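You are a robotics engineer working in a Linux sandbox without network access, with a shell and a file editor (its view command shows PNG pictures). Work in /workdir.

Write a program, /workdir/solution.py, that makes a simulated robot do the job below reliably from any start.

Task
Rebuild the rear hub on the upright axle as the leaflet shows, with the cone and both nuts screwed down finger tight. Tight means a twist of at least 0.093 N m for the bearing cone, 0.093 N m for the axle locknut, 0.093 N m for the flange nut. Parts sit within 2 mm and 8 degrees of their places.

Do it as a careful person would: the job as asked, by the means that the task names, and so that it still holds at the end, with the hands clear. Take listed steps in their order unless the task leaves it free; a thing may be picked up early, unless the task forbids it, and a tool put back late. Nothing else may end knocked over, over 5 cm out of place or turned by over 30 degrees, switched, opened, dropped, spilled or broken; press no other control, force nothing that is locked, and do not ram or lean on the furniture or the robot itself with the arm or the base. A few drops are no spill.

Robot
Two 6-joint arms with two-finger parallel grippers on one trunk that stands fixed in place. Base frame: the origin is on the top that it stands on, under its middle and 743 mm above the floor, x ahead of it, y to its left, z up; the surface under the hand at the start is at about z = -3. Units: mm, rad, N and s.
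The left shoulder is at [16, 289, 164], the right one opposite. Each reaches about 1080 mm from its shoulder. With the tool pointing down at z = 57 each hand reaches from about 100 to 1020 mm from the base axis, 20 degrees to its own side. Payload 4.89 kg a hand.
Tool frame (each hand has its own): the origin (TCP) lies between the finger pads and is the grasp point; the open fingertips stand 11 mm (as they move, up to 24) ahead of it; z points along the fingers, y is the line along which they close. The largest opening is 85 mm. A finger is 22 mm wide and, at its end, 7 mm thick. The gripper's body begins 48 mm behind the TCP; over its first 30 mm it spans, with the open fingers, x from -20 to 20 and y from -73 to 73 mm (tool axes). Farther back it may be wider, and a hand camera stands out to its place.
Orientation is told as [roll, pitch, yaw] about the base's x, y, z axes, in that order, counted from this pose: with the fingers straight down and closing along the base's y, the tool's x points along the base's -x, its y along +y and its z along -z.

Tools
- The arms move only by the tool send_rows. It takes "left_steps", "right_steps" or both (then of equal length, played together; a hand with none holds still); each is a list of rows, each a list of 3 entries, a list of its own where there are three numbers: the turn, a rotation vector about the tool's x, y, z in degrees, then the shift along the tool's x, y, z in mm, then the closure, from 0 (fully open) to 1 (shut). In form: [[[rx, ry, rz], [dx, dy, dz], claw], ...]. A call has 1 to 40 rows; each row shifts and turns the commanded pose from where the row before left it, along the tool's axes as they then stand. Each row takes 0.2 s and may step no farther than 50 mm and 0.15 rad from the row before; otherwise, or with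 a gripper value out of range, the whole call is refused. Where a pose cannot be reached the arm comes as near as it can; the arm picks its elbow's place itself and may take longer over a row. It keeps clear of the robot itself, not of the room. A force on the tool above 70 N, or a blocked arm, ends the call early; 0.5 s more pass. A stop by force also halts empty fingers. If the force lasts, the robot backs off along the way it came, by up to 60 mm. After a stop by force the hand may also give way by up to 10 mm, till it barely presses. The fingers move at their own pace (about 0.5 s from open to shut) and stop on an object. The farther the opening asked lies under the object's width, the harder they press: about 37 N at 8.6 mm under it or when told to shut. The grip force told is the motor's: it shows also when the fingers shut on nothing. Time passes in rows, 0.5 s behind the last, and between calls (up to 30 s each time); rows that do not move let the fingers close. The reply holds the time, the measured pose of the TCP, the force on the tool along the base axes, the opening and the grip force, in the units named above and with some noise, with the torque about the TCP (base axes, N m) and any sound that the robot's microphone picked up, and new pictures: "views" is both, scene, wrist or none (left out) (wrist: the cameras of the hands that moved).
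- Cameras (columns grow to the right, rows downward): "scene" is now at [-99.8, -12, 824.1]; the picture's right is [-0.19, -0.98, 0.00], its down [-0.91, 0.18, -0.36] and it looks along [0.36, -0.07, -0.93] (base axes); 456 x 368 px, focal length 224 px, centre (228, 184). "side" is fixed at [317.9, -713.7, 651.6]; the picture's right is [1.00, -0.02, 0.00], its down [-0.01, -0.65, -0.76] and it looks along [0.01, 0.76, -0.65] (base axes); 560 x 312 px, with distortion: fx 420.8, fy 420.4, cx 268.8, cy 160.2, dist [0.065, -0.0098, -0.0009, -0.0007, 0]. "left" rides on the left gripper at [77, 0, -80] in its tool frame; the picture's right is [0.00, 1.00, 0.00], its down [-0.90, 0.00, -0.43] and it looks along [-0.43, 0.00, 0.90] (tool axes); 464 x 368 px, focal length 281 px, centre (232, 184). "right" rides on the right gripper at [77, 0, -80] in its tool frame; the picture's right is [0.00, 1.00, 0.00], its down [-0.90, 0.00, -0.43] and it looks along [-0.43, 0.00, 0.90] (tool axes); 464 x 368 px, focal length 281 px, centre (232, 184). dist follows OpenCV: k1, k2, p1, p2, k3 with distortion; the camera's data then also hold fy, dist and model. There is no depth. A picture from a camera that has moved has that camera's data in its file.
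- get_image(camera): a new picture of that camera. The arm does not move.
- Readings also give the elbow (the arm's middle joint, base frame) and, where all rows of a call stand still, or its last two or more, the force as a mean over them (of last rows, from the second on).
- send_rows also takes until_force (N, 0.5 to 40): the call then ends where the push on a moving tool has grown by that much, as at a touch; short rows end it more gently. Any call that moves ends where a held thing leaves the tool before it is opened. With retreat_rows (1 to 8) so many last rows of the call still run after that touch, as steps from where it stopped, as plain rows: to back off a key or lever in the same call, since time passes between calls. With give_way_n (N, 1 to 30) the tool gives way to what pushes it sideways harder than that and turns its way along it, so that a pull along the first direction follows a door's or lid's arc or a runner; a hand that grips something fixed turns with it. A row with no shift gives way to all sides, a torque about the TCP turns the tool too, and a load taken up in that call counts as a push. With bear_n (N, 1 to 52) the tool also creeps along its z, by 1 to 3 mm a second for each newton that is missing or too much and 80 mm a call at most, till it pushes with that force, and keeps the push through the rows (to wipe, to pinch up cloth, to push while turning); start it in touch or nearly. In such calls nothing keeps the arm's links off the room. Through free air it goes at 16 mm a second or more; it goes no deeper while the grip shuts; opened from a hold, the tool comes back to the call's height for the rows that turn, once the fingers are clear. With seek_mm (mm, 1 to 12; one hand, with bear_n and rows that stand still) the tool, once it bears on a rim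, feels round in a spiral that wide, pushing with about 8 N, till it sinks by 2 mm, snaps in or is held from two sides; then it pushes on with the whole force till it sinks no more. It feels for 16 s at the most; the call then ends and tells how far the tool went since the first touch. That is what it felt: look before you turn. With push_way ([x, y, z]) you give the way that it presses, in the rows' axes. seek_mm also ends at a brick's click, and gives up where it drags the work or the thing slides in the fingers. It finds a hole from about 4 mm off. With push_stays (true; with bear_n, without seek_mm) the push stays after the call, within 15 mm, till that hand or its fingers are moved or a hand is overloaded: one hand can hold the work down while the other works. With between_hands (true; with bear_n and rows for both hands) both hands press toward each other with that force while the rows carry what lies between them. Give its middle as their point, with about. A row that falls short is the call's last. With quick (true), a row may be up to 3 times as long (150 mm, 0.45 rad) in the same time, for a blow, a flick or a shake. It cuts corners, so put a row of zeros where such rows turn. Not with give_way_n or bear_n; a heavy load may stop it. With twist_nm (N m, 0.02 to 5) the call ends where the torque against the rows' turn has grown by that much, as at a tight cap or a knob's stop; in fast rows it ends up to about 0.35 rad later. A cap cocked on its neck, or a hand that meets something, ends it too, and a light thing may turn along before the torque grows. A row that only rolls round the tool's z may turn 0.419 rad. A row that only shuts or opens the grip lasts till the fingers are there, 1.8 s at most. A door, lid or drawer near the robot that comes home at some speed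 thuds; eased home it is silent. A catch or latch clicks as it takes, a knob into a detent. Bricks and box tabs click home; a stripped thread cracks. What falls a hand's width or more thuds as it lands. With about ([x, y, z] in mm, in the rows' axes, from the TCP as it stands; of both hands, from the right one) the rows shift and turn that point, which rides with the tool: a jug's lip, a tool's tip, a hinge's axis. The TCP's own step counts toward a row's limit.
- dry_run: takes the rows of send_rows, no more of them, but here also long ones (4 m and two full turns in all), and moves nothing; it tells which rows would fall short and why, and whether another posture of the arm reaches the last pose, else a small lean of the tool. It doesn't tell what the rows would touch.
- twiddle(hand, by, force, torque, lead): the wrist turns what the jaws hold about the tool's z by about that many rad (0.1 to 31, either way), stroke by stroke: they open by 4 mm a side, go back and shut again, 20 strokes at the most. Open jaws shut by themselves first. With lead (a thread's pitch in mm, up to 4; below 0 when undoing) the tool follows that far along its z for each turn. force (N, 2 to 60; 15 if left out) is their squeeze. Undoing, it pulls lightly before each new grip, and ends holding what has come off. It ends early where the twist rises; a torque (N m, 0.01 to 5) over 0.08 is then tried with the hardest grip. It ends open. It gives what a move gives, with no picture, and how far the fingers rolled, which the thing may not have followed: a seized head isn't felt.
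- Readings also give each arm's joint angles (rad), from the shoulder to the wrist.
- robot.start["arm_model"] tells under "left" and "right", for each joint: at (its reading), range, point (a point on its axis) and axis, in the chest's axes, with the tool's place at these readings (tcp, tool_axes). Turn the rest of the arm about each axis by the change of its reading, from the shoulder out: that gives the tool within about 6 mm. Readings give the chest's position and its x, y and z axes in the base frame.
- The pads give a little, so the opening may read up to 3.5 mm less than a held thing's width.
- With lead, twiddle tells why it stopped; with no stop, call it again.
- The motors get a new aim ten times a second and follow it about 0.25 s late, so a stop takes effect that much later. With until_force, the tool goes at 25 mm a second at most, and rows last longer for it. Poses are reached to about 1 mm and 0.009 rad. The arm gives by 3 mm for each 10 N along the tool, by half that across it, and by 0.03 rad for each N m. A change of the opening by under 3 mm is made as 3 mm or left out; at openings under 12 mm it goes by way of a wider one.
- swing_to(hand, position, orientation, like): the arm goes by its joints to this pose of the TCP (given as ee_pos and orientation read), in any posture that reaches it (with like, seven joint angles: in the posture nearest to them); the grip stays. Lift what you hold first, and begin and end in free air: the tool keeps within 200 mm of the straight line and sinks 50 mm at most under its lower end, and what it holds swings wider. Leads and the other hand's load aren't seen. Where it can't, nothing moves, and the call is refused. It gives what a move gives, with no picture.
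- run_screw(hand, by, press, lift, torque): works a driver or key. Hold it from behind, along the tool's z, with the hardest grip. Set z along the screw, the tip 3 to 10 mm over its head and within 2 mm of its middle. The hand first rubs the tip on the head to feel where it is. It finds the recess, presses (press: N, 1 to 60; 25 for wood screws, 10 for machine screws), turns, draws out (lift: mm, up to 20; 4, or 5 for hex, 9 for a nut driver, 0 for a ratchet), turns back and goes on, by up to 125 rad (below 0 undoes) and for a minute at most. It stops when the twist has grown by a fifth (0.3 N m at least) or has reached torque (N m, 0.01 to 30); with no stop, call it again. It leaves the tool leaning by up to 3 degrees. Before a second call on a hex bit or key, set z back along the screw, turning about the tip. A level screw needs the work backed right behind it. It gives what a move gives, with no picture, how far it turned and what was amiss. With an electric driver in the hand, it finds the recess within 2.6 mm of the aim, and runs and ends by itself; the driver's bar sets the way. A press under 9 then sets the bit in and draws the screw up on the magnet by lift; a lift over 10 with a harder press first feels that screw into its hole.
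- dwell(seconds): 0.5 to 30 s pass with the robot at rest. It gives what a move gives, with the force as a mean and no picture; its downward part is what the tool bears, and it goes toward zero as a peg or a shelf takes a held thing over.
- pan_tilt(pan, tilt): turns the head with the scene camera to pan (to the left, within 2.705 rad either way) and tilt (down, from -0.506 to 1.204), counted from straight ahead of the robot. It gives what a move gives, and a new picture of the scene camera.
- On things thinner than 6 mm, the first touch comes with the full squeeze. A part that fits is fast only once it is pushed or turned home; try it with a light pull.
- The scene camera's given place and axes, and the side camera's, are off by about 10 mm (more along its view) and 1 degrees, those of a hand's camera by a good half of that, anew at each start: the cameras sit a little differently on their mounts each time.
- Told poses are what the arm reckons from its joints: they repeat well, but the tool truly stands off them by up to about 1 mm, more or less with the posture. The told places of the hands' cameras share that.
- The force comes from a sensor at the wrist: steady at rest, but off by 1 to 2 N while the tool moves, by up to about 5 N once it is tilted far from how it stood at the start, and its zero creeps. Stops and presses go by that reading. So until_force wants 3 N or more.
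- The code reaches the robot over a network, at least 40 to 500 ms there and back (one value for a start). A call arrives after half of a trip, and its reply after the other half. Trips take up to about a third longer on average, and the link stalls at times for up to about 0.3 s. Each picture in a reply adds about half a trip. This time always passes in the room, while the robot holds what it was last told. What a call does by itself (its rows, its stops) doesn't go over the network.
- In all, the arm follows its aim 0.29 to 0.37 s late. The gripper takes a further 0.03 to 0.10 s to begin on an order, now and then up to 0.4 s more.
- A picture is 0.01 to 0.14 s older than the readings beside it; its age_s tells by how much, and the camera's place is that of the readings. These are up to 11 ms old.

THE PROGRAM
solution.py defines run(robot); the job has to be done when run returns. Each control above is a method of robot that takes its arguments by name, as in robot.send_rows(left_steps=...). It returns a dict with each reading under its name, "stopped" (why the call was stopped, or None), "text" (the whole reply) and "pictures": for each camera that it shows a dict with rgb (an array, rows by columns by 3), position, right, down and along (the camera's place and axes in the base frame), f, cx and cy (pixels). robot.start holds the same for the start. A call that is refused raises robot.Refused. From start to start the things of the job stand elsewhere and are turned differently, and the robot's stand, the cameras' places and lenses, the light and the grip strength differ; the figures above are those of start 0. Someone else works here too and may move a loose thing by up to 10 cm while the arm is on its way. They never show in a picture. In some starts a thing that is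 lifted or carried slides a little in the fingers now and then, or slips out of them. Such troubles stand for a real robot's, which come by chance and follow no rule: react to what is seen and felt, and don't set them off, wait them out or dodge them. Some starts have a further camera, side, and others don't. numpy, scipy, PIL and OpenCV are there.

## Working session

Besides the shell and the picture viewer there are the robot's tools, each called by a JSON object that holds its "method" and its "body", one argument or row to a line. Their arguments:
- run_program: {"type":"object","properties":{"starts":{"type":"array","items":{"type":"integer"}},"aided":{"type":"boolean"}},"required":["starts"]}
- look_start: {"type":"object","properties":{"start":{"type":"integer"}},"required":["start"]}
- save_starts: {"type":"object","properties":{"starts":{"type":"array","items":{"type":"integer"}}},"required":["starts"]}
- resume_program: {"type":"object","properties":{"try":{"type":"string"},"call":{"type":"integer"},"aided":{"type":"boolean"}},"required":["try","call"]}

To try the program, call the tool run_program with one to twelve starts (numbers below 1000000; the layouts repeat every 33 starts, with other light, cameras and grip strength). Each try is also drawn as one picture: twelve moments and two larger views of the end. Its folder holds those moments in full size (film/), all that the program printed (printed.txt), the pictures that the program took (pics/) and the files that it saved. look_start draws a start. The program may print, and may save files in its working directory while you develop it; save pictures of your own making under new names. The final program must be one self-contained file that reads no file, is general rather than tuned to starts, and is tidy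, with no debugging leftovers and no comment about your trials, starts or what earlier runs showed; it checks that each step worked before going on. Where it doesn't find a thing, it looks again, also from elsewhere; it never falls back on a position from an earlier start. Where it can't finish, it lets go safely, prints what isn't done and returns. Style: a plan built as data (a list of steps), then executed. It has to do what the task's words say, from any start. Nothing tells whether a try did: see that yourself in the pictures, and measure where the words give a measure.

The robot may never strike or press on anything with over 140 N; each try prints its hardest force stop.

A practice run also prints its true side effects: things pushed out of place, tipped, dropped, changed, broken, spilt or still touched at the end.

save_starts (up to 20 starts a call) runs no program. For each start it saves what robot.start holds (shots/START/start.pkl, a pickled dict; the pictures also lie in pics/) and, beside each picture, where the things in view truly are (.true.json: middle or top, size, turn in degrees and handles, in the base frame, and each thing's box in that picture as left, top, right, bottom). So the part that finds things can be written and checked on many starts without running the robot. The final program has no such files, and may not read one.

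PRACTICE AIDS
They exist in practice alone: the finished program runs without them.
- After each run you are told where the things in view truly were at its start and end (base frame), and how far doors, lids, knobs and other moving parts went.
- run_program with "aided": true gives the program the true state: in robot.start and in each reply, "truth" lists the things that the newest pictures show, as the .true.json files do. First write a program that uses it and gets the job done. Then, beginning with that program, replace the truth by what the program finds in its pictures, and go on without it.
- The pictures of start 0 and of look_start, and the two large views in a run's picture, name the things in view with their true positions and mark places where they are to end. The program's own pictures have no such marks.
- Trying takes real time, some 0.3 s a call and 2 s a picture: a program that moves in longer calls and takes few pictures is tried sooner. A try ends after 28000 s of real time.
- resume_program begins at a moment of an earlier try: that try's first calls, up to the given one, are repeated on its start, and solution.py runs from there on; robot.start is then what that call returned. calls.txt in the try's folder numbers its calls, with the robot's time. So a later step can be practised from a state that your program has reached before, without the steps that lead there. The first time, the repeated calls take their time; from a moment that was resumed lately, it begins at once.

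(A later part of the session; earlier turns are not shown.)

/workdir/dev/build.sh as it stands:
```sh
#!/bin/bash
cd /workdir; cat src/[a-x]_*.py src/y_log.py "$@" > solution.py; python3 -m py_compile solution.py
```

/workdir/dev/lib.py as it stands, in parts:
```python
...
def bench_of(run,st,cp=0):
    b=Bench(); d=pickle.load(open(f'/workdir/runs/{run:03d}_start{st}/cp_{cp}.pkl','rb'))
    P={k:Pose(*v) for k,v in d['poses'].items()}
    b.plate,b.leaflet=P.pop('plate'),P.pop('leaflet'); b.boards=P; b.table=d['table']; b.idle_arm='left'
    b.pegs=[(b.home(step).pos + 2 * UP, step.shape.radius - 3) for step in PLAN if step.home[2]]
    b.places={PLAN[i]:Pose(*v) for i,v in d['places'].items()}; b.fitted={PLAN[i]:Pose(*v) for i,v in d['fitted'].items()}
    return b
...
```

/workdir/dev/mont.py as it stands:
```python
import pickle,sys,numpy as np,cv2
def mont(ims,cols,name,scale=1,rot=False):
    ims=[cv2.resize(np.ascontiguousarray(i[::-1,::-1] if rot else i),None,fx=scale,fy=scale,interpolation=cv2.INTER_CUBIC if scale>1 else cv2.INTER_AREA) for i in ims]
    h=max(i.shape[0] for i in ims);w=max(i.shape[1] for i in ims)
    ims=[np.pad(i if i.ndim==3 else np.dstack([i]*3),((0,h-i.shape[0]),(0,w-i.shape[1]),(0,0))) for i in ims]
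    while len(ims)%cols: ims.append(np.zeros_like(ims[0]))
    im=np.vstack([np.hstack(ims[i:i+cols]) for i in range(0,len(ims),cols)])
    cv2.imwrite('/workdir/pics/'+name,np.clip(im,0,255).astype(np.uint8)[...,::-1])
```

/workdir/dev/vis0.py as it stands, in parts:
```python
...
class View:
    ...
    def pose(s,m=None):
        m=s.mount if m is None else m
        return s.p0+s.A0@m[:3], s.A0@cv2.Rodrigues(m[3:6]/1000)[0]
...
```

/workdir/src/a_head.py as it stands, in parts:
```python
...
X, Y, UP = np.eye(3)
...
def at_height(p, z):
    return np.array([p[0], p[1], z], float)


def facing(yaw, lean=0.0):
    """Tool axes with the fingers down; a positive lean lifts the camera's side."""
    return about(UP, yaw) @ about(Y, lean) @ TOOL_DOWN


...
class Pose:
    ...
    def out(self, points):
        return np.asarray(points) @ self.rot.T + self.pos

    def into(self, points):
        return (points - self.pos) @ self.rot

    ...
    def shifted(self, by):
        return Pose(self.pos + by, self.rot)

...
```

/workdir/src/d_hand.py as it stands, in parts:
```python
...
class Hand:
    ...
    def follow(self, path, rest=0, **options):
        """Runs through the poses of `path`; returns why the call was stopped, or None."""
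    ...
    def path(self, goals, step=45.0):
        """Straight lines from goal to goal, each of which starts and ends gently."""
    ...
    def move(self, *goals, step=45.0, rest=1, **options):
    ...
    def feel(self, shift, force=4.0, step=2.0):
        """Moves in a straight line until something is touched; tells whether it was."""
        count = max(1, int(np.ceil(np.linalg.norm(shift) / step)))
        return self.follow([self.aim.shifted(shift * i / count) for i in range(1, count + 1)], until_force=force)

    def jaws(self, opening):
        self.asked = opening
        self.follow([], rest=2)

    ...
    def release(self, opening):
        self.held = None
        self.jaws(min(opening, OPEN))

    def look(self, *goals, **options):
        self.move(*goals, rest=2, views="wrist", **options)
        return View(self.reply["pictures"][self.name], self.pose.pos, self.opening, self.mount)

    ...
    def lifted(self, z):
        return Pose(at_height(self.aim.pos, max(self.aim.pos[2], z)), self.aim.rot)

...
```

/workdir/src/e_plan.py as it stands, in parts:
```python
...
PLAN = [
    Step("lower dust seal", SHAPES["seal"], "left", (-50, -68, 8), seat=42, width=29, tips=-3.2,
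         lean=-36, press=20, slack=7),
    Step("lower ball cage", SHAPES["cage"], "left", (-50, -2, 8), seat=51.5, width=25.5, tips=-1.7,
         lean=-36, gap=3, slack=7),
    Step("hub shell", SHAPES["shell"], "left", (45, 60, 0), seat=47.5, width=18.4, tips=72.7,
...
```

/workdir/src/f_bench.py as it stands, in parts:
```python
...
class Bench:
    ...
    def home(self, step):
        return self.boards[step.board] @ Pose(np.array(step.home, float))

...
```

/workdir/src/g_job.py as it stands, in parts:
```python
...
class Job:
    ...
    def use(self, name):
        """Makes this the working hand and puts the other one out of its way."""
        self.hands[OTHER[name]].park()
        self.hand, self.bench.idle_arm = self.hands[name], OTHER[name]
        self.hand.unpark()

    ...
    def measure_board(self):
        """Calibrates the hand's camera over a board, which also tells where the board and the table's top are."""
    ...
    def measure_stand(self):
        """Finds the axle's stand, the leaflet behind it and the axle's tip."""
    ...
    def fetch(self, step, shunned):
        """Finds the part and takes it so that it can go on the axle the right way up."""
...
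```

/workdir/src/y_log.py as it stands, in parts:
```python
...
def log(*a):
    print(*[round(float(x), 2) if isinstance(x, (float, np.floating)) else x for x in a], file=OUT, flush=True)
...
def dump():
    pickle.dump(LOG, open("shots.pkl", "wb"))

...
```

{"method": "run_program", "body": {
  "starts": [133,134,135,140,143,146],
  "aided": true
}}

```text
start 133: the program ran to its end; ended at 848 s after 287 calls; force stops 0; side effects: none; picture: runs/032_start133/film.png
truly, at the start (base frame, mm): hub shell middle [335.0, 246.0, 42.0], turned -92.0 degrees; freehub body middle [123.0, 60.0, 11.0], turned 70.0 degrees; wide shim middle [241.0, 260.0, 11.0], turned -92.0 degrees; ball cage middle [238.0, 188.0, 14.0], turned -92.0 degrees; dust seal middle [235.0, 122.0, 13.0], turned -92.0 degrees; ball cage middle [329.0, -187.0, 14.0], turned -109.0 degrees; dust seal middle [285.0, -316.0, 13.0], turned -109.0 degrees; axle spacer middle [272.0, -168.0, 14.0], turned -109.0 degrees; thin washer middle [250.0, -232.0, 11.0], turned -109.0 degrees; thin washer middle [229.0, -297.0, 11.0], turned -109.0 degrees; serrated washer middle [194.0, -213.0, 12.0], turned -109.0 degrees; bearing cone middle [359.0, -45.0, 2.0], turned -171.0 degrees; axle locknut middle [216.0, -149.0, 13.0], turned -109.0 degrees; flange nut middle [172.0, -277.0, 16.0], turned -109.0 degrees; hub leaflet middle [527.0, 7.0, 126.0], turned -102.0 degrees; shell board middle [288.0, 188.0, 3.0], turned -92.0 degrees
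truly, at the end (base frame, mm): hub shell middle [377.0, 27.0, 33.0], turned -110.0 degrees; freehub body middle [123.0, 60.0, 11.0], turned 70.0 degrees; wide shim middle [245.0, 250.0, 11.0], turned -104.0 degrees; ball cage middle [237.0, 187.0, 14.0], turned -93.0 degrees; dust seal middle [235.0, 122.0, 13.0], turned -92.0 degrees; ball cage middle [329.0, -187.0, 14.0], turned -109.0 degrees; dust seal middle [285.0, -316.0, 13.0], turned -109.0 degrees; axle spacer middle [170.0, -90.0, -3.0], turned -108.0 degrees; thin washer middle [305.0, -223.0, 3.0], turned 77.0 degrees; thin washer middle [228.0, -297.0, 11.0], turned -109.0 degrees; serrated washer middle [193.0, -213.0, 12.0], turned -109.0 degrees; bearing cone middle [359.0, -45.0, 2.0], turned -171.0 degrees; axle locknut middle [215.0, -149.0, 13.0], turned -109.0 degrees; flange nut middle [171.0, -278.0, 16.0], turned -109.0 degrees; hub leaflet middle [527.0, 7.0, 126.0], turned -102.0 degrees; axle stand middle [275.0, -22.0, 94.0], turned -92.0 degrees
axle spacer 1
failed first thin washer
hub shell 1

start 134: the program ran to its end; ended at 905 s after 297 calls; force stops 0; side effects: none; picture: runs/032_start134/film.png
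truly, at the start (base frame, mm): hub shell middle [342.0, 228.0, 49.0], turned -84.0 degrees; freehub body middle [132.0, 104.0, 18.0], turned 60.0 degrees; wide shim middle [264.0, 229.0, 18.0], turned -95.0 degrees; ball cage middle [259.0, 157.0, 20.0], turned -95.0 degrees; dust seal middle [253.0, 91.0, 20.0], turned -95.0 degrees; ball cage middle [280.0, -189.0, 20.0], turned -96.0 degrees; dust seal middle [266.0, -324.0, 20.0], turned -96.0 degrees; axle spacer middle [220.0, -183.0, 21.0], turned -96.0 degrees; thin washer middle [213.0, -250.0, 18.0], turned -96.0 degrees; thin washer middle [207.0, -318.0, 18.0], turned -96.0 degrees; serrated washer middle [154.0, -245.0, 18.0], turned -96.0 degrees; bearing cone middle [375.0, -4.0, 9.0], turned -68.0 degrees; axle locknut middle [160.0, -177.0, 20.0], turned -96.0 degrees; flange nut middle [147.0, -312.0, 23.0], turned -96.0 degrees; hub leaflet middle [525.0, -71.0, 133.0], turned -105.0 degrees; club jersey middle [313.0, -548.0, 35.0], its own corners (two of the hem, then the upper outer ends) [[234.0, -532.0, 2.0], [312.0, -525.0, 1.0], [316.0, -648.0, 1.0], [263.0, -467.0, 3.0]], the middle of its top edge [398.0, -612.0, 2.0], 17% lying open
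truly, at the end (base frame, mm): hub shell middle [377.0, -92.0, 40.0], turned -10.0 degrees; freehub body middle [140.0, -90.0, 18.0], turned 47.0 degrees; wide shim middle [264.0, 229.0, 18.0], turned -95.0 degrees; ball cage middle [267.0, 156.0, 19.0], turned -93.0 degrees; dust seal middle [253.0, 91.0, 20.0], turned -95.0 degrees; ball cage middle [280.0, -189.0, 20.0], turned -96.0 degrees; dust seal middle [267.0, -324.0, 20.0], turned -96.0 degrees; axle spacer middle [220.0, -183.0, 21.0], turned -96.0 degrees; thin washer middle [213.0, -250.0, 18.0], turned -96.0 degrees; thin washer middle [207.0, -318.0, 18.0], turned -96.0 degrees; serrated washer middle [154.0, -245.0, 18.0], turned -96.0 degrees; bearing cone middle [375.0, -4.0, 9.0], turned -68.0 degrees; axle locknut middle [160.0, -177.0, 20.0], turned -96.0 degrees; flange nut middle [139.0, -317.0, 20.0], turned -85.0 degrees; hub leaflet middle [525.0, -71.0, 133.0], turned -105.0 degrees; axle stand middle [267.0, -47.0, 101.0], turned -98.0 degrees
failed flange nut
freehub body 1
hub shell 2

start 135: the program ran to its end; ended at 1185 s after 325 calls; force stops 0; side effects: none; picture: runs/032_start135/film.png
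truly, at the start (base frame, mm): hub shell middle [377.0, 215.0, 48.0], turned -98.0 degrees; freehub body middle [149.0, 105.0, 17.0], turned 13.0 degrees; wide shim middle [285.0, 239.0, 17.0], turned -98.0 degrees; ball cage middle [274.0, 168.0, 19.0], turned -98.0 degrees; dust seal middle [264.0, 102.0, 18.0], turned -98.0 degrees; ball cage middle [321.0, -186.0, 19.0], turned -104.0 degrees; dust seal middle [288.0, -318.0, 18.0], turned -104.0 degrees; axle spacer middle [262.0, -172.0, 20.0], turned -104.0 degrees; thin washer middle [246.0, -238.0, 17.0], turned -104.0 degrees; serrated washer middle [188.0, -224.0, 17.0], turned -104.0 degrees; bearing cone middle [89.0, -206.0, 8.0], turned 49.0 degrees; axle locknut middle [204.0, -158.0, 19.0], turned -104.0 degrees; flange nut middle [172.0, -290.0, 21.0], turned -104.0 degrees; hub leaflet middle [515.0, -101.0, 131.0], turned -100.0 degrees; club jersey middle [295.0, -534.0, 34.0], its own corners (two of the hem, then the upper outer ends) [[216.0, -515.0, 0.0], [294.0, -511.0, 0.0], [292.0, -634.0, 0.0], [249.0, -451.0, 2.0]], the middle of its top edge [375.0, -604.0, 0.0], 17% lying open; shell board middle [324.0, 162.0, 9.0], turned -98.0 degrees
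truly, at the end (base frame, mm): hub shell middle [140.0, -119.0, 39.0], turned -156.0 degrees; freehub body middle [169.0, -30.0, 17.0], turned 37.0 degrees; wide shim middle [285.0, 239.0, 17.0], turned -98.0 degrees; ball cage middle [274.0, 167.0, 19.0], turned -99.0 degrees; dust seal middle [264.0, 102.0, 18.0], turned -98.0 degrees; ball cage middle [321.0, -186.0, 19.0], turned -104.0 degrees; dust seal middle [288.0, -318.0, 18.0], turned -104.0 degrees; axle spacer middle [262.0, -172.0, 20.0], turned -104.0 degrees; thin washer middle [246.0, -238.0, 17.0], turned -104.0 degrees; thin washer middle [230.0, -304.0, 17.0], turned -104.0 degrees; serrated washer middle [188.0, -224.0, 17.0], turned -104.0 degrees; bearing cone middle [89.0, -206.0, 8.0], turned 49.0 degrees; axle locknut middle [381.0, -62.0, 2.0], turned -100.0 degrees; flange nut middle [172.0, -290.0, 21.0], turned -104.0 degrees; axle stand middle [277.0, -32.0, 99.0], turned -101.0 degrees; nut board middle [246.0, -238.0, 9.0], turned -104.0 degrees
freehub body 1
axle locknut 1
hub shell 5

start 140: the program ran to its end; ended at 773 s after 253 calls; force stops 0; side effects: none; picture: runs/032_start140/film.png
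truly, at the start (base frame, mm): hub shell middle [341.0, 241.0, 46.0], turned -23.0 degrees; freehub body middle [129.0, 104.0, 15.0], turned 30.0 degrees; wide shim middle [260.0, 262.0, 15.0], turned -96.0 degrees; dust seal middle [246.0, 125.0, 17.0], turned -96.0 degrees; ball cage middle [303.0, -145.0, 17.0], turned -86.0 degrees; dust seal middle [312.0, -281.0, 17.0], turned -86.0 degrees; axle spacer middle [243.0, -149.0, 18.0], turned -86.0 degrees; thin washer middle [248.0, -217.0, 15.0], turned -86.0 degrees; thin washer middle [252.0, -285.0, 15.0], turned -86.0 degrees; serrated washer middle [188.0, -221.0, 15.0], turned -86.0 degrees; bearing cone middle [298.0, 90.0, 15.0], turned -65.0 degrees; axle locknut middle [183.0, -153.0, 17.0], turned -86.0 degrees; flange nut middle [193.0, -289.0, 20.0], turned -86.0 degrees; hub leaflet middle [515.0, -63.0, 130.0], turned -92.0 degrees; club jersey middle [343.0, -517.0, 33.0], its own corners (two of the hem, then the upper outer ends) [[264.0, -505.0, -1.0], [341.0, -494.0, -1.0], [350.0, -617.0, -2.0], [290.0, -439.0, 0.0]], the middle of its top edge [430.0, -578.0, -1.0], 17% lying open; shell board middle [303.0, 188.0, 7.0], turned -96.0 degrees
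truly, at the end (base frame, mm): hub shell middle [380.0, -90.0, 37.0], turned -98.0 degrees; freehub body middle [129.0, 104.0, 15.0], turned 30.0 degrees; wide shim middle [259.0, 263.0, 15.0], turned -95.0 degrees; dust seal middle [246.0, 125.0, 17.0], turned -96.0 degrees; ball cage middle [305.0, -144.0, 17.0], turned -87.0 degrees; dust seal middle [313.0, -280.0, 17.0], turned -87.0 degrees; axle spacer middle [245.0, -147.0, 18.0], turned -87.0 degrees; thin washer middle [247.0, -199.0, 7.0], turned -100.0 degrees; thin washer middle [253.0, -283.0, 15.0], turned -87.0 degrees; serrated washer middle [189.0, -219.0, 15.0], turned -87.0 degrees; bearing cone middle [298.0, 90.0, 15.0], turned -65.0 degrees; axle locknut middle [185.0, -151.0, 17.0], turned -87.0 degrees; flange nut middle [193.0, -286.0, 20.0], turned -87.0 degrees; hub leaflet middle [515.0, -63.0, 130.0], turned -92.0 degrees; axle stand middle [277.0, -19.0, 98.0], turned -95.0 degrees; nut board middle [249.0, -215.0, 7.0], turned -87.0 degrees
failed first thin washer
lower ball cage 1
hub shell 1

start 143: the program ran to its end; ended at 1367 s after 601 calls; force stops 0; side effects: none; picture: runs/032_start143/film.png
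truly, at the start (base frame, mm): hub shell middle [344.0, 217.0, 45.0], turned -90.0 degrees; freehub body middle [402.0, 107.0, 19.0], turned 102.0 degrees; wide shim middle [249.0, 228.0, 14.0], turned -90.0 degrees; ball cage middle [248.0, 156.0, 16.0], turned -90.0 degrees; dust seal middle [248.0, 90.0, 16.0], turned -90.0 degrees; ball cage middle [354.0, -189.0, 16.0], turned -90.0 degrees; dust seal middle [353.0, -325.0, 16.0], turned -90.0 degrees; axle spacer middle [294.0, -189.0, 17.0], turned -90.0 degrees; thin washer middle [293.0, -257.0, 14.0], turned -90.0 degrees; thin washer middle [293.0, -325.0, 14.0], turned -90.0 degrees; serrated washer middle [233.0, -256.0, 14.0], turned -90.0 degrees; bearing cone middle [176.0, -313.0, 5.0], turned -115.0 degrees; axle locknut middle [234.0, -188.0, 16.0], turned -90.0 degrees; flange nut middle [233.0, -324.0, 19.0], turned -90.0 degrees; hub leaflet middle [571.0, -26.0, 129.0], turned -97.0 degrees; club jersey middle [400.0, -537.0, 32.0], its own corners (two of the hem, then the upper outer ends) [[319.0, -532.0, -2.0], [395.0, -515.0, -2.0], [416.0, -636.0, -3.0], [340.0, -464.0, -1.0]], the middle of its top edge [492.0, -591.0, -2.0], 17% lying open
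truly, at the end (base frame, mm): hub shell middle [172.0, -61.0, 36.0], turned 140.0 degrees; freehub body middle [402.0, 107.0, 19.0], turned 102.0 degrees; wide shim middle [249.0, 228.0, 14.0], turned -90.0 degrees; ball cage middle [248.0, 156.0, 16.0], turned -90.0 degrees; dust seal middle [248.0, 90.0, 16.0], turned -90.0 degrees; ball cage middle [354.0, -189.0, 16.0], turned -90.0 degrees; dust seal middle [353.0, -325.0, 16.0], turned -90.0 degrees; axle spacer middle [294.0, -189.0, 17.0], turned -90.0 degrees; thin washer middle [293.0, -257.0, 14.0], turned -90.0 degrees; thin washer middle [293.0, -325.0, 14.0], turned -90.0 degrees; serrated washer middle [233.0, -256.0, 14.0], turned -90.0 degrees; bearing cone middle [185.0, -335.0, 5.0], turned -172.0 degrees; axle locknut middle [234.0, -188.0, 16.0], turned -90.0 degrees; flange nut middle [171.0, -121.0, 2.0], turned 40.0 degrees; axle stand middle [290.0, -47.0, 97.0], turned -90.0 degrees; nut board middle [293.0, -257.0, 6.0], turned -90.0 degrees
failed bearing cone
flange nut 3
hub shell 1

start 146: the program ran to its end; ended at 715 s after 236 calls; force stops 0; side effects: none; picture: runs/032_start146/film.png
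truly, at the start (base frame, mm): hub shell middle [393.0, 317.0, 46.0], turned -93.0 degrees; freehub body middle [175.0, 134.0, 15.0], turned -47.0 degrees; wide shim middle [298.0, 332.0, 15.0], turned -93.0 degrees; ball cage middle [295.0, 260.0, 17.0], turned -93.0 degrees; dust seal middle [292.0, 194.0, 17.0], turned -93.0 degrees; ball cage middle [360.0, -88.0, 17.0], turned -99.0 degrees; dust seal middle [339.0, -223.0, 17.0], turned -99.0 degrees; axle spacer middle [301.0, -79.0, 18.0], turned -99.0 degrees; thin washer middle [291.0, -146.0, 15.0], turned -99.0 degrees; thin washer middle [280.0, -214.0, 15.0], turned -99.0 degrees; serrated washer middle [231.0, -137.0, 15.0], turned -99.0 degrees; bearing cone middle [448.0, 132.0, 6.0], turned -8.0 degrees; axle locknut middle [242.0, -70.0, 17.0], turned -99.0 degrees; flange nut middle [221.0, -204.0, 20.0], turned -99.0 degrees; hub leaflet middle [604.0, 67.0, 130.0], turned -101.0 degrees; shell board middle [345.0, 259.0, 7.0], turned -93.0 degrees
truly, at the end (base frame, mm): hub shell middle [440.0, -29.0, 37.0], turned -86.0 degrees; freehub body middle [175.0, 134.0, 15.0], turned -47.0 degrees; wide shim middle [441.0, 61.0, -2.0], turned 65.0 degrees; ball cage middle [295.0, 260.0, 17.0], turned -93.0 degrees; dust seal middle [292.0, 194.0, 17.0], turned -93.0 degrees; ball cage middle [360.0, -88.0, 17.0], turned -99.0 degrees; dust seal middle [339.0, -223.0, 17.0], turned -99.0 degrees; axle spacer middle [200.0, 30.0, 1.0], turned -104.0 degrees; thin washer middle [291.0, -146.0, 15.0], turned -99.0 degrees; thin washer middle [280.0, -213.0, 15.0], turned -99.0 degrees; serrated washer middle [231.0, -137.0, 15.0], turned -99.0 degrees; bearing cone middle [448.0, 132.0, 6.0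], turned -8.0 degrees; axle locknut middle [242.0, -70.0, 17.0], turned -99.0 degrees; flange nut middle [221.0, -204.0, 20.0], turned -99.0 degrees; axle stand middle [330.0, 50.0, 98.0], turned -93.0 degrees; hub leaflet middle [604.0, 67.0, 130.0], turned -101.0 degrees
axle spacer 1
wide shim 1
wide shim 2
hub shell 2
```

```bash
cd /workdir; cat > dev/d.sh <<'E'
#!/bin/bash
# d.sh run start step n : after the drop
awk -v s="===== $3" 'index($0,"=====")==1{f=(index($0,s)==1)} f' /workdir/runs/$(printf %03d $1)_start$2/log.txt | sed -n '/DROPPED/,$p' | grep -v "^   #" | awk '/^chose/{c=$0;next} /^still/{print c; if($NF>0.4) next} /^peg/{next} {print}' | cut -c1-110 | head -${4:-20}; echo
E
chmod +x dev/d.sh; dev/d.sh 32 133 first 16; dev/d.sh 32 140 first 16; dev/d.sh 32 134 flange 20; dev/d.sh 32 143 bearing 16; dev/d.sh 32 135 hub 36;  dev/d.sh 32 134 hub 14
```

```text
DROPPED
recognised [ 252.28 -232.98   12.54] 16.47 0.37 [] TRUE off [ -6.3 -24.   -9.5] tilt 180
guess [ 244.72 -255.85    3.73] 0.0 1.03 TRUE off [ 1.3 -1.2 -0.7] tilt 180
recognised [ 246.06 -257.63    2.85] 11.71 0.58 [] TRUE off [-0.1  0.6  0.1] tilt 180
chose 90.9 3.29 3.5 6.44 6.44
grasped 8.6 0.8
TROUBLE the fingers missed it
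recognised [ 252.34 -257.86    2.37] 35.83 0.1 [] TRUE off [-24.3 -39.1   8.6] tilt 0
guess [ 304.72 -221.43    3.73] 0.0 1.04 TRUE off [ 1.3 -0.6 -0.7] tilt 180
recognised [ 306.22 -222.53    3.72] 9.29 0.58 [] TRUE off [-0.2  0.5 -0.7] tilt 180
chose -18.85 9.29 2.0 5.19 5.19
touched 4.92 [-0.7  0.6  2.3]
TROUBLE the fingers came down on something
recognised [ 305.76 -222.53    4.04] 3.85 0.61 [] TRUE off [ 0.2  0.5 -1. ] tilt 180
chose 60.0 0.0 -0.5 1.55 1.55
touched -1.36 [-0.3  0.   0.5]

DROPPED
recognised [ 248.56 -216.46   12.09] 44.35 0.38 [] TRUE off [-5.6 15.5 -5.1] tilt 0
guess [ 243.28 -201.28    7.96] 0.0 0.93 TRUE off [-0.3  0.3 -1. ] tilt 0
recognised [ 243.18 -200.71    7.91] 8.59 0.61 [] TRUE off [-0.2 -0.3 -0.9] tilt 0
chose -43.06 8.59 2.22 4.96 4.96
grasped 12.8 0.1
TROUBLE the fingers missed it
recognised [ 247.99 -196.88    7.77] 5.85 0.63 [] TRUE off [-1.  -0.1 -0.8] tilt 0
chose 64.8 0.0 0.21 2.14 2.14
touched 6.65 [ 0.4 -0.2  0.1]
TROUBLE the fingers came down on something
recognised [ 247.35 -196.49    7.52] 4.72 0.66 [] TRUE off [-0.4 -0.5 -0.5] tilt 0
chose -78.37 0.0 2.0 3.7 3.7
grasped 12.4 0.2
TROUBLE the fingers missed it
recognised [ 247.74 -196.81    8.08] 7.36 0.56 [] TRUE off [-0.7 -1.2 -1.1] tilt 0

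DROPPED
TROUBLE the left hand did not get to its place: stopped in row 24 (left hand): the arm was blocked (arm near t
recognised [ 141.2  -316.95   16.52] 146.5 0.49 [] TRUE off [-2.2 -0.1  3.5] tilt 45
none [0.69 1.89 2.13 2.29 2.52 2.69 3.35 3.35 3.45 3.8 ]
TROUBLE the left hand cannot get there
none [1.62 1.78 1.8  1.82 1.82 1.84 1.84 1.86 1.92 2.48]
recognised [ 138.53 -317.05   21.2 ] 44.51 0.65 [] TRUE off [ 0.5  0.  -1.2] tilt 45
none [2.79 3.32 3.75 4.29 4.38 4.43 4.46 4.7  4.86 4.9 ]
TROUBLE the left hand cannot get there

DROPPED
recognised [ 182.73 -317.83   18.87] 66.7 0.18 [] TRUE off [  2.3 -17.2 -13.9] tilt 99
guess [ 184.67 -333.31    6.89] 18.0 0.88 TRUE off [ 0.3 -1.7 -1.9] tilt 99
recognised [ 185.1  -335.18    5.94] 99.16 0.59 [] TRUE off [-0.1  0.2 -0.9] tilt 99
none [inf inf inf inf inf inf inf inf inf inf]
TROUBLE the left hand cannot get there
none [1.1  1.12 1.15 1.16 1.16 1.18 1.41 1.55 1.57 1.78]
recognised [ 185.26 -335.32    5.98] 98.22 0.59 [] TRUE off [-0.3  0.3 -1. ] tilt 99
none [0.88 1.72 2.03 2.71 2.85 3.69 3.69 3.75 4.06 6.73]
TROUBLE the left hand cannot get there
none [1.1  1.12 1.15 1.16 1.16 1.18 1.54 1.77 1.78 1.8 ]
recognised [ 185.25 -335.34    5.88] 97.73 0.56 [] TRUE off [-0.2  0.3 -0.9] tilt 99
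none [inf inf inf inf inf inf inf inf inf inf]
TROUBLE the left hand cannot get there
none [1.1  1.12 1.15 1.16 1.16 1.18 1.55 1.77 1.8  1.81]
recognised [ 185.32 -335.91    5.73] 94.36 0.54 [] TRUE off [-0.3  0.9 -0.7] tilt 99

DROPPED
recognised [371.83 221.69  35.57] 107.63 0.12 [] TRUE off [   0.2 -169.7    0.4] tilt 87
guess [372.76  49.55  36.81] 90.0 0.6 TRUE off [-0.8  2.5 -0.8] tilt 87
recognised [372.06  51.19  36.34] 87.25 0.47 [] TRUE off [-0.1  0.8 -0.3] tilt 87
none [inf inf inf inf inf inf]
TROUBLE the right hand cannot get there
recognised [371.86  51.88  37.39] 87.31 0.54 [] TRUE off [ 0.1  0.1 -1.4] tilt 87
chose 6.35 0.0 -2.5 -2.49 -2.49
grasped 38.0 41.7
TROUBLE the fingers missed it
recognised [372.33  51.05  36.4 ] 87.32 0.47 [] TRUE off [ 0.7 -0.1 -0.4] tilt 87
none [inf inf inf inf inf inf]
TROUBLE the right hand cannot get there
recognised [371.89  51.6   37.34] 87.5 0.55 [] TRUE off [ 1.1 -0.6 -1.3] tilt 87
chose -174.55 0.0 -2.5 -2.32 -2.32
grasped 37.6 42.0
recognised [376.38 228.4   43.89] 92.76 0.21 [] TRUE off [ 0.6  4.6 -7.9] tilt 90
guess [377.85 232.3   36.81] 90.0 0.53 TRUE off [-0.8  0.7 -0.8] tilt 90
recognised [377.55 232.84  36.45] 89.95 0.5 [] TRUE off [-0.5  0.2 -0.4] tilt 90
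chose 1.14 26.95 0.0 0.0 0.0
grasped 36.4 43.9
TROUBLE the right hand did not get to its place: stopped in row 3 (right hand): the held thing left the tool; 
recognised [377.43 233.82  36.52] 90.02 0.5 [] TRUE off [-0.4  0.2 -0.5] tilt 90
chose 0.87 27.02 0.0 0.0 0.0
grasped 36.0 40.8
recognised [371.27 213.44  47.64] 0.11 0.67 [] TRUE off [-0.3  0.6  0.4] tilt 0
chose 6.6 30.0 0.0 0.01 0.01
grasped 18.8 34.3
inhand 103 TRUE off [ 0.4 -0.5  0.3] tilt 0 0
RECOVERED 5

DROPPED
recognised [333.9  217.44  44.72] 120.5 0.14 [] TRUE off [-38.9 -65.4   5.3] tilt 4
guess [295.85 152.15  48.81] 0.0 0.86 TRUE off [-0.8 -0.2  1.2] tilt 4
recognised [294.93 151.85  50.53] 3.56 0.67 [] TRUE off [ 0.1  0.2 -0.5] tilt 4
chose 7.35 30.0 0.0 0.01 0.01
grasped 18.7 17.5
TROUBLE the right hand did not get to its place: stopped in row 5 (right hand): the held thing left the tool; 
recognised [298.72 157.05  48.94] 0.02 0.68 [] TRUE off [ 0.3 -0.   0.1] tilt 0
chose -0.0 0.0 -2.5 -2.5 -2.5
grasped 18.4 18.4
recognised [358.84 211.62  49.04] 0.02 0.67 [] TRUE off [ 0.2 -0.6 -0. ] tilt 0
chose -3.33 30.0 0.0 0.0 0.0
grasped 18.4 17.6
inhand 74 TRUE off [ 0.1 -0.1 -0.5] tilt 0 0
```

```bash
cd /workdir; grep -B3 -A2 "arm was blocked" runs/032_start134/log.txt | cut -c1-330 | head -8; grep -A12 "^chose -78.37" runs/032_start140/log.txt | cut -c1-200;  grep -A7 "^chose 64.8 " runs/032_start140/log.txt | cut -c1-300; grep -A22 "^chose 60.0 0.0 -0.5" runs/032_start133/log.txt | cut -c1-200; python3 -c "
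import sys; sys.path.insert(0,'dev')
from lib import *
for st in (140,133): print(bench_of(32,st,'s').boards['right'].pos)"; grep -c . runs/032_start143/calls.txt; grep -m3 -i "dry_run" runs/032_start143/calls.txt | cut -c1-200
```

```text
DROPPED
   # 100 dry True [ 147.66 -311.98  128.27] -100.0
chose -100.0 0.0 1.0 1.17 1.17
   # 101 l 313.8 [ 154.4 -295.6  153.8] F [-0.6 -0.2  0.3] Tz 0.01 o 85.3 0.0 stops so far: 1 stopped in row 24 (left hand): the arm was blocked (arm near the other arm); the commanded pose is now the measured one
TROUBLE the left hand did not get to its place: stopped in row 24 (left hand): the arm was blocked (arm near the other arm); the commanded pose is now the measured one
   # 102 l 315.2 [ 154.5 -295.5  153.8] F [-0.3  0.1  0. ] Tz 0.0 o 85.3 0.0 stops so far: 1
   # 103 l 316.5 [ 154.5 -295.5  153.9] F [-0.1 -0.2 -0.1] Tz 0.01 o 85.3 0.2 stops so far: 1
chose -78.37 0.0 2.0 3.7 3.7
   # 123 l 366.8 [ 247.4 -196.8   42.8] F [-0.2  0.1  0.4] Tz 0.01 o 29.2 0.1
still there [ 0.23 -0.28  0.  ] 0.6
   # 124 l 368.2 [ 247.3 -196.7   35. ] F [0.2 0.2 1. ] Tz 0.02 o 29.2 0.0
   # 125 l 370.7 [ 247.3 -196.9   29.3] F [ 0.1 -0.1  3.5] Tz -0.01 o 29.2 0.0
   # 126 l 372.1 [ 247.2 -196.9   29.8] F [-0.5 -0.1  4.3] Tz 0.01 o 20.3 0.1
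   # 127 l 378.0 [ 247.5 -197.    31.7] F [0.1 1.8 9.4] Tz 0.01 o 12.4 0.2
grasped 12.4 0.2
TROUBLE the fingers missed it
   # 128 l 379.2 [ 247.5 -197.    31.7] F [0.3 2.4 9.3] Tz 0.0 o 12.4 0.0
   # 129 l 380.9 [ 247.5 -197.    31.7] F [0.3 0.  0. ] Tz -0.01 o 27.5 0.1
   # 130 dry True [330. 150. 400.] -0.0
   # 131 l 387.0 [329.  149.7 400.7] F [-0.1 -0.2  0.1] Tz -0.01 o 27.5 0.0
chose 64.8 0.0 0.21 2.14 2.14
   # 110 l 336.4 [ 248.1 -196.4   44.4] F [0.  0.1 0.3] Tz -0.02 o 29.2 0.1
still there [-0.35 -0.15  0.  ] 0.53
   # 111 l 338.1 [ 248.9 -196.6   37.5] F [ 0.4 -0.2  0.1] Tz 0.02 o 29.2 0.4 stopped in row 3 (left hand): the force on the tool changed by as much as was asked; the commanded pose now lies on the row's line, as far along as the tool got
touched 6.65 [ 0.4 -0.2  0.1]
TROUBLE the fingers came down on something
   # 112 l 339.3 [ 248.1 -196.7   38. ] F [0.7 0.  0.2] Tz 0.02 o 29.2 0.0
   # 113 l 340.4 [ 248.2 -196.7   38. ] F [ 0.3 -0.5  0.1] Tz 0.02 o 29.2 0.1
chose 60.0 0.0 -0.5 1.55 1.55
   # 186 l 508.5 [ 306.7 -222.5   38.7] F [ 0.  -0.1  0.3] Tz 0.01 o 29.2 0.0
still there [-0.5  -0.19  0.  ] 0.5
   # 187 l 509.9 [ 306.8 -222.7   31.3] F [-0.2  0.1  0.7] Tz 0.02 o 29.2 0.0
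   # 188 l 512.2 [ 306.6 -221.8   25.9] F [-0.3  0.   0.5] Tz 0.02 o 29.2 0.1 stopped in row 9 (left hand): the force on the tool changed by as much as was asked; the commanded pose now lies on the ro
touched -1.36 [-0.3  0.   0.5]
   # 189 l 513.6 [ 306.7 -221.9   26.3] F [ 0.3 -0.1  1.5] Tz 0.02 o 21.2 0.8
   # 190 l 519.5 [ 306.8 -222.1   28.3] F [-0.7  1.1  4.7] Tz 0.01 o 15.5 0.2
grasped 15.5 0.2
TROUBLE the fingers missed it
   # 191 l 520.7 [ 306.8 -222.1   28.3] F [-0.8  0.7  4.8] Tz 0.02 o 15.5 0.8
   # 192 l 522.5 [ 306.8 -222.1   28.4] F [-0.7  0.2 -0.2] Tz 0.01 o 27.7 0.0
   # 193 dry True [330. 150. 400.] 0.0
   # 194 l 528.4 [328.4 150.  399.5] F [-0.5 -0.1 -0.2] Tz 0.0 o 27.7 0.1
   # 195 dry True [ 305.77 -222.47   55.16] 20.0
chose 20.0 0.0 0.5 0.52 0.52
   # 196 l 534.6 [ 305.2 -222.2   55.5] F [-0.4 -0.2  0.6] Tz 0.02 o 85.3 0.0
   # 197 dry True [ 305.77 -222.47   55.16] -60.0
chose -60.0 0.0 0.51 0.57 0.57
   # 198 l 539.2 [ 305.  -222.3   55.4] F [-0.4  0.4  0.2] Tz 0.0 o 85.3 0.1
   # 199 dry True [ 305.77 -222.47   55.16] 100.0
chose 100.0 0.0 0.5 0.6 0.6
   # 200 l 546.8 [ 305.4 -222.3   55.6] F [-0.2  0.2 -0.2] Tz 0.01 o 85.3 0.1
[ 248.47 -216.3     5.8 ]
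[ 250.17 -232.54    2.58]
601
1 0.2 s dry_run
12 49.0 s dry_run
24 100.4 s dry_run
```

```bash
cd /workdir; for r in runs/028_start{10,12,17,18,23}; do awk '/^=====/{f=($0~/thin/)} f' $r/log.txt | sed -n '/DROPPED/,$p' | grep -B4 -A2 "^grasped" | cut -c1-100 | head -16; done; cat > dev/thin.py <<'E'


def run(robot):
  job=Job(robot)
  try:
    job.use('left'); job.measure_board(); job.measure_stand(); b=job.bench; h=job.hand
    b.pegs = [(b.home(step).pos + 2 * UP, step.shape.radius - 3) for step in PLAN if step.board=='right']
    b.boards['left']=Pose(np.array([900,900,0.]))
    b.places={s:b.home(s) for s in PLAN if s.board=='right' and not s.loose}
    step=PLAN[9]; job.fetch(step,None)
    spot=b.boards['right'].out([0,0,0])*[0,1,0]+[b.boards['right'].pos[0]+130,0,b.table]
    def put():
        h.move(h.lifted(70),Pose(at_height(spot,70),facing(0)),Pose(spot+30*UP,facing(0))); h.feel(-9*UP,3.5,1); h.release(29)
    put()
    for force,pinch,lean,two in [(3.5,2,0,1),(12,2,0,1),(25,2,0,1),(0,2,0,1),(0,4,0,1),(0,8,0,0),(12,8,0,0),(6,2,20,1),(0,1,0,1),(12,1,0,1),(6,4,20,1),(6,2,35,1)]*2:
        h.asked=40; h.look(h.lifted(70))
        t=min((t for t in h.reply['truth'] if t['name']=='thin washer'),key=lambda t:np.linalg.norm(t['centre']-spot))
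        p=at_height(np.array(t['centre']),b.table); rot=facing(0,lean); h.asked=24
        g=Pose(p-rot@(-7*bool(lean),0,24),rot)
        h.move(g.shifted(5*UP)); h.feel(-20*UP,force or 3.5,0.8); z0,f0=h.pose.pos[2]-g.pos[2],h.force[2]
        if not force: h.follow([h.aim.shifted(0.3*max(f0,0)*UP)])
        t0=h.reply['clock']
        h.jaws(17-pinch); z1,f1,o1,s1=h.pose.pos[2]-g.pos[2],h.force[2],h.opening,h.squeeze; dt=h.reply['clock']-t0
        try:
            h.move(h.aim.shifted(20*UP),step=6); robot.dwell(seconds=12); h.look()
        except Trouble as e: h.look()
        t=min((t for t in h.reply['truth'] if t['name']=='thin washer'),key=lambda t:np.linalg.norm(t['centre']-spot))
        ok=t['centre'][2]>b.table+6
        log('TRY',force,pinch,lean,'|',z0,f0,'|',z1,f1,o1,s1,dt,'|',ok,h.opening,h.squeeze,t['tilt'],h.pose.into(np.array(t['centre'])))
        if ok: put()
        else: h.release(29)
  except Trouble as e: print('GAVE UP',e)
  finally: dump()
E
dev/build.sh dev/thin.py
```

```text
   # 49 l 181.3 [ 320.9 -306.3   39.6] F [0.2 0.1 0.5] Tz 0.02 o 28.5 0.1
   # 50 l 183.2 [ 321.  -306.5   36.1] F [0.3 0.4 0.6] Tz 0.02 o 28.5 0.0
   # 51 l 184.7 [ 321.  -306.5   36.1] F [0.3 0.2 0.4] Tz 0.02 o 20.5 0.1
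   # 52 l 186.6 [ 321.  -306.5   36.1] F [ 0.1 -0.1  0.7] Tz 0.02 o 17.1 20.9
grasped 17.1 20.9
inhand 27 TRUE off [-0.2  0.5 -1. ] tilt 0 0
   # 53 l 188.5 [ 321.2 -306.6   51.4] F [0.7 0.6 0. ] Tz -0.01 o 17.1 20.9
   # 80 l 232.0 [ 299.4 -210.2   39.7] F [0.3 0.1 0.5] Tz 0.01 o 29.0 0.0
   # 81 l 233.8 [ 299.5 -210.2   36. ] F [0.3 0.8 1. ] Tz 0.01 o 29.0 0.1
   # 82 l 235.1 [ 299.4 -210.2   36. ] F [0.6 0.8 0.6] Tz 0.01 o 21.1 0.1
   # 83 l 236.5 [ 299.4 -210.2   36. ] F [0.6 1.  0.6] Tz 0.01 o 18.2 18.4
grasped 18.2 18.4
inhand 36 TRUE off [-0.3  0.2 -0.1] tilt 0 0
   # 84 l 238.3 [ 299.4 -210.6   50.8] F [ 0.1  1.2 -0.4] Tz -0.02 o 18.2 18.7
--
   # 131 l 340.4 [ 310.1 -278.5   39.9] F [-0.6  0.4  0.7] Tz 0.02 o 29.7 0.0
   # 132 l 342.1 [ 309.9 -278.5   36. ] F [0.  1.  0.8] Tz -0.01 o 29.7 0.1
   # 133 l 343.6 [ 309.9 -278.5   35.9] F [-0.1  0.4  1. ] Tz -0.01 o 21.4 0.0
   # 134 l 345.0 [ 309.8 -278.5   36. ] F [0.  0.7 1. ] Tz 0.0 o 18.5 18.4
grasped 18.5 18.4
inhand 51 TRUE off [-0.7 -0.6  0.2] tilt 0 0
   # 135 l 346.8 [ 309.9 -279.    50.7] F [-0.3  0.7 -0.2] Tz -0.01 o 18.5 18.4
--
   # 172 l 543.0 [ 285.9 -193.5   31.6] F [-0.2 -0.5 -0.3] Tz -0.01 o 29.1 0.1
   # 173 l 544.9 [ 285.9 -193.6   28.6] F [ 0.3 -0.1  1.3] Tz -0.03 o 29.1 0.1
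   # 174 l 546.4 [ 285.8 -193.7   28.8] F [-0.4  0.2  2.8] Tz -0.02 o 21.3 0.0
   # 175 l 548.0 [ 286.4 -194.    29.3] F [-0.9  1.   3.1] Tz -0.01 o 13.3 0.0
grasped 13.3 0.0
TROUBLE the fingers missed it
   # 176 l 549.4 [ 286.4 -194.1   29.3] F [-0.5  1.1  2.7] Tz -0.02 o 13.3 0.0
--
   # 187 l 577.9 [ 289.6 -188.9   33.6] F [ 0.  -0.5 -0.5] Tz 0.01 o 29.1 0.1
   # 188 l 579.9 [ 289.4 -188.8   29.6] F [-0.1 -0.5 -0.8] Tz 0.0 o 29.1 0.1
   # 189 l 581.4 [ 289.4 -188.8   29.5] F [-0.2 -0.5 -1.1] Tz 0.0 o 21.3 0.0
   # 190 l 583.0 [ 289.4 -188.8   29.7] F [-0.2 -0.4  0. ] Tz 0.0 o 13.3 0.1
grasped 13.3 0.1
TROUBLE the fingers missed it
   # 191 l 584.4 [ 289.4 -188.8   29.7] F [-0.2 -0.4 -0.1] Tz 0.01 o 13.3 0.1
--
```

{"method": "run_program", "body": {
  "starts": [140,133],
  "aided": true
}}

```text
start 140: the program ran to its end; ended at 276 s after 92 calls; force stops 0; side effects: none; picture: runs/033_start140/film.png
truly, at the start (base frame, mm): hub shell middle [341.0, 241.0, 46.0], turned -23.0 degrees; freehub body middle [129.0, 104.0, 15.0], turned 30.0 degrees; wide shim middle [260.0, 262.0, 15.0], turned -96.0 degrees; dust seal middle [246.0, 125.0, 17.0], turned -96.0 degrees; ball cage middle [303.0, -145.0, 17.0], turned -86.0 degrees; dust seal middle [312.0, -281.0, 17.0], turned -86.0 degrees; axle spacer middle [243.0, -149.0, 18.0], turned -86.0 degrees; thin washer middle [248.0, -217.0, 15.0], turned -86.0 degrees; thin washer middle [252.0, -285.0, 15.0], turned -86.0 degrees; serrated washer middle [188.0, -221.0, 15.0], turned -86.0 degrees; bearing cone middle [298.0, 90.0, 15.0], turned -65.0 degrees; axle locknut middle [183.0, -153.0, 17.0], turned -86.0 degrees; flange nut middle [193.0, -289.0, 20.0], turned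 -86.0 degrees; hub leaflet middle [515.0, -63.0, 130.0], turned -92.0 degrees; club jersey middle [343.0, -517.0, 33.0], its own corners (two of the hem, then the upper outer ends) [[264.0, -505.0, -1.0], [341.0, -494.0, -1.0], [350.0, -617.0, -2.0], [290.0, -439.0, 0.0]], the middle of its top edge [430.0, -578.0, -1.0], 17% lying open; shell board middle [303.0, 188.0, 7.0], turned -96.0 degrees
truly, at the end (base frame, mm): hub shell middle [341.0, 241.0, 46.0], turned -23.0 degrees; freehub body middle [129.0, 104.0, 15.0], turned 30.0 degrees; wide shim middle [260.0, 262.0, 15.0], turned -96.0 degrees; ball cage middle [253.0, 191.0, 17.0], turned -96.0 degrees; dust seal middle [246.0, 125.0, 17.0], turned -96.0 degrees; ball cage middle [303.0, -145.0, 17.0], turned -86.0 degrees; dust seal middle [312.0, -281.0, 17.0], turned -86.0 degrees; axle spacer middle [243.0, -149.0, 18.0], turned -86.0 degrees; thin washer middle [352.0, -220.0, -2.0], turned -75.0 degrees; thin washer middle [252.0, -285.0, 15.0], turned -86.0 degrees; serrated washer middle [188.0, -221.0, 15.0], turned -86.0 degrees; bearing cone middle [298.0, 90.0, 15.0], turned -65.0 degrees; axle locknut middle [183.0, -153.0, 17.0], turned -86.0 degrees; flange nut middle [193.0, -289.0, 20.0], turned -86.0 degrees; nut board middle [248.0, -217.0, 7.0], turned -86.0 degrees; hub leaflet middle [515.0, -63.0, 130.0], turned -92.0 degrees
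GAVE UP the left hand did not get to its place: stopped in row 5 (left hand): the held thing left the tool; the commanded pose is now the measured one

start 133: the program ran to its end; ended at 697 s after 225 calls; force stops 0; side effects: none; picture: runs/033_start133/film.png
truly, at the start (base frame, mm): hub shell middle [335.0, 246.0, 42.0], turned -92.0 degrees; freehub body middle [123.0, 60.0, 11.0], turned 70.0 degrees; wide shim middle [241.0, 260.0, 11.0], turned -92.0 degrees; ball cage middle [238.0, 188.0, 14.0], turned -92.0 degrees; dust seal middle [235.0, 122.0, 13.0], turned -92.0 degrees; ball cage middle [329.0, -187.0, 14.0], turned -109.0 degrees; dust seal middle [285.0, -316.0, 13.0], turned -109.0 degrees; axle spacer middle [272.0, -168.0, 14.0], turned -109.0 degrees; thin washer middle [250.0, -232.0, 11.0], turned -109.0 degrees; thin washer middle [229.0, -297.0, 11.0], turned -109.0 degrees; serrated washer middle [194.0, -213.0, 12.0], turned -109.0 degrees; bearing cone middle [359.0, -45.0, 2.0], turned -171.0 degrees; axle locknut middle [216.0, -149.0, 13.0], turned -109.0 degrees; flange nut middle [172.0, -277.0, 16.0], turned -109.0 degrees; hub leaflet middle [527.0, 7.0, 126.0], turned -102.0 degrees; shell board middle [288.0, 188.0, 3.0], turned -92.0 degrees
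truly, at the end (base frame, mm): hub shell middle [335.0, 246.0, 42.0], turned -92.0 degrees; freehub body middle [123.0, 60.0, 11.0], turned 70.0 degrees; wide shim middle [241.0, 260.0, 11.0], turned -92.0 degrees; ball cage middle [238.0, 188.0, 14.0], turned -92.0 degrees; dust seal middle [235.0, 122.0, 13.0], turned -92.0 degrees; ball cage middle [329.0, -187.0, 14.0], turned -109.0 degrees; dust seal middle [285.0, -316.0, 13.0], turned -109.0 degrees; axle spacer middle [272.0, -168.0, 14.0], turned -109.0 degrees; thin washer middle [376.0, -235.0, -6.0], turned -107.0 degrees; thin washer middle [229.0, -297.0, 11.0], turned -109.0 degrees; serrated washer middle [194.0, -213.0, 12.0], turned -109.0 degrees; bearing cone middle [359.0, -45.0, 2.0], turned -171.0 degrees; axle locknut middle [216.0, -149.0, 13.0], turned -109.0 degrees; flange nut middle [172.0, -277.0, 16.0], turned -109.0 degrees; nut board middle [250.0, -232.0, 3.0], turned -109.0 degrees; axle stand middle [275.0, -22.0, 94.0], turned -92.0 degrees
```

```bash
cd /workdir; grep -h TRY runs/033*/log.txt
```

```text
TRY 3.5 2 0 | -0.14 0.8 | 1.46 3.4 15.5 0.5 6.0 | False 15.5 0.0 0 [-0.47  0.   43.7 ]
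TRY 12 2 0 | -0.04 0.7 | 1.26 3.6 15.5 0.4 5.9 | False 15.5 0.1 0 [-0.27 -0.2  43.2 ]
TRY 25 2 0 | -0.14 1.9 | 1.46 4.0 15.5 0.8 6.0 | False 15.1 0.0 0 [ 0.23 -0.4  42.8 ]
TRY 0 2 0 | -0.14 0.6 | 1.16 3.3 15.5 0.7 1.3 | False 15.1 0.0 0 [ 0.03  0.   43.7 ]
TRY 0 4 0 | -0.24 0.6 | 1.66 3.5 13.7 0.5 6.0 | False 13.7 0.0 0 [-0.32  0.3  43.5 ]
TRY 0 8 0 | -0.04 0.9 | 1.56 3.4 9.7 0.8 1.5 | False 9.4 0.1 0 [ 0.02 -0.3  43.4 ]
TRY 12 8 0 | -0.04 1.3 | 1.76 4.1 8.3 0.3 1.3 | False 8.3 0.1 0 [-0.17 -0.4  42.9 ]
TRY 6 2 20 | 1.12 -0.5 | 2.02 0.6 15.1 1.2 1.3 | False 14.4 0.1 0 [-14.29  -0.21  43.65]
TRY 0 1 0 | -0.24 0.8 | 1.46 3.4 15.5 0.3 1.5 | False 15.5 0.1 0 [-0.2  -0.01 43.8 ]
TRY 12 1 0 | -0.04 1.4 | 1.36 3.1 15.8 0.9 1.3 | False 15.5 0.0 0 [-0.03 -0.3  43.6 ]
TRY 6 4 20 | 1.32 -0.3 | 2.22 1.2 13.7 2.1 1.6 | False 12.2 0.1 0 [-13.73   0.07  44.17]
TRY 6 2 35 | 2.09 -0.6 | 2.39 -0.7 15.1 0.4 1.3 | False 14.8 0.1 0 [-18.46  -0.03  42.4 ]
TRY 3.5 2 0 | 0.06 0.9 | 1.36 4.1 14.8 0.2 1.3 | False 14.8 0.1 0 [ 0.2 -0.4 43.1]
TRY 12 2 0 | -0.24 1.6 | 1.56 3.7 15.1 0.3 1.4 | False 14.8 0.0 0 [-0.5 -0.2 43.3]
TRY 25 2 0 | 0.06 2.2 | 1.46 4.2 14.8 0.8 1.3 | False 14.8 0.1 0 [ 0.33 -0.47 43.  ]
TRY 0 2 0 | -0.24 1.1 | 1.46 3.3 14.8 0.5 1.3 | False 14.8 0.0 0 [-0.47  0.22 44.3 ]
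TRY 0 4 0 | -0.04 1.0 | 1.66 3.7 13.0 0.3 1.4 | False 13.0 0.1 0 [-0.42 -0.19 43.8 ]
TRY 0 8 0 | -0.14 0.8 | 1.56 4.4 9.7 0.4 1.6 | False 9.7 0.1 0 [ 0.08  0.27 44.  ]
TRY 12 8 0 | -0.14 1.3 | 1.76 4.3 10.1 0.9 1.4 | False 9.7 0.1 0 [ 0.12 -0.91 43.4 ]
TRY 6 2 20 | 1.22 -0.3 | 1.72 0.2 15.1 0.7 1.4 | False 14.8 0.1 0 [-14.28  -0.22  43.33]
TRY 0 1 0 | -0.24 0.8 | 1.36 3.5 15.8 0.2 1.4 | False 15.8 0.1 0 [-0.1  -0.01 43.2 ]
TRY 12 1 0 | -0.24 1.5 | 1.36 3.7 15.8 0.1 1.3 | False 15.8 0.0 0 [ 0.1 -0.  42.9]
TRY 6 4 20 | 1.02 0.0 | 2.12 0.9 14.0 0.9 6.0 | False 13.3 0.0 0 [-13.92  -0.38  44.1 ]
TRY 6 2 35 | 2.09 -1.4 | 2.39 -1.0 15.1 0.0 1.3 | False 15.1 0.1 0 [-18.31  -0.58  42.32]
TRY 3.5 2 0 | -0.21 1.0 | 1.49 1.3 14.8 0.1 2.4 | False 14.8 0.1 0 [ 0.   -4.31 44.81]
TRY 12 2 0 | -0.01 2.0 | 1.79 1.2 15.1 0.1 2.0 | False 15.1 0.1 0 [ 0.21 -3.26 43.9 ]
TRY 25 2 0 | -0.11 3.0 | 1.29 4.3 14.0 14.6 1.8 | False 15.1 0.0 0 [-0.72 -1.13 42.91]
TRY 0 2 0 | -0.41 1.1 | 0.89 3.5 15.7 1.1 1.4 | False 15.1 0.0 0 [ 1.5  -0.62 42.6 ]
TRY 0 4 0 | -0.31 1.1 | 1.79 1.3 12.8 0.2 1.7 | False 12.8 0.1 0 [-1.    1.21 44.6 ]
TRY 0 8 0 | -0.31 0.9 | 1.59 1.1 10.1 0.0 1.8 | False 10.1 0.1 0 [ 0.29  0.81 44.5 ]
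TRY 12 8 0 | -0.11 1.4 | 1.69 0.8 9.5 0.2 1.8 | False 9.5 0.0 0 [-0.11  1.7  44.3 ]
TRY 6 2 20 | 1.15 1.7 | 1.45 1.2 16.7 19.8 1.1 | True 16.7 20.1 0 [-7.54 -0.53 24.08]
```

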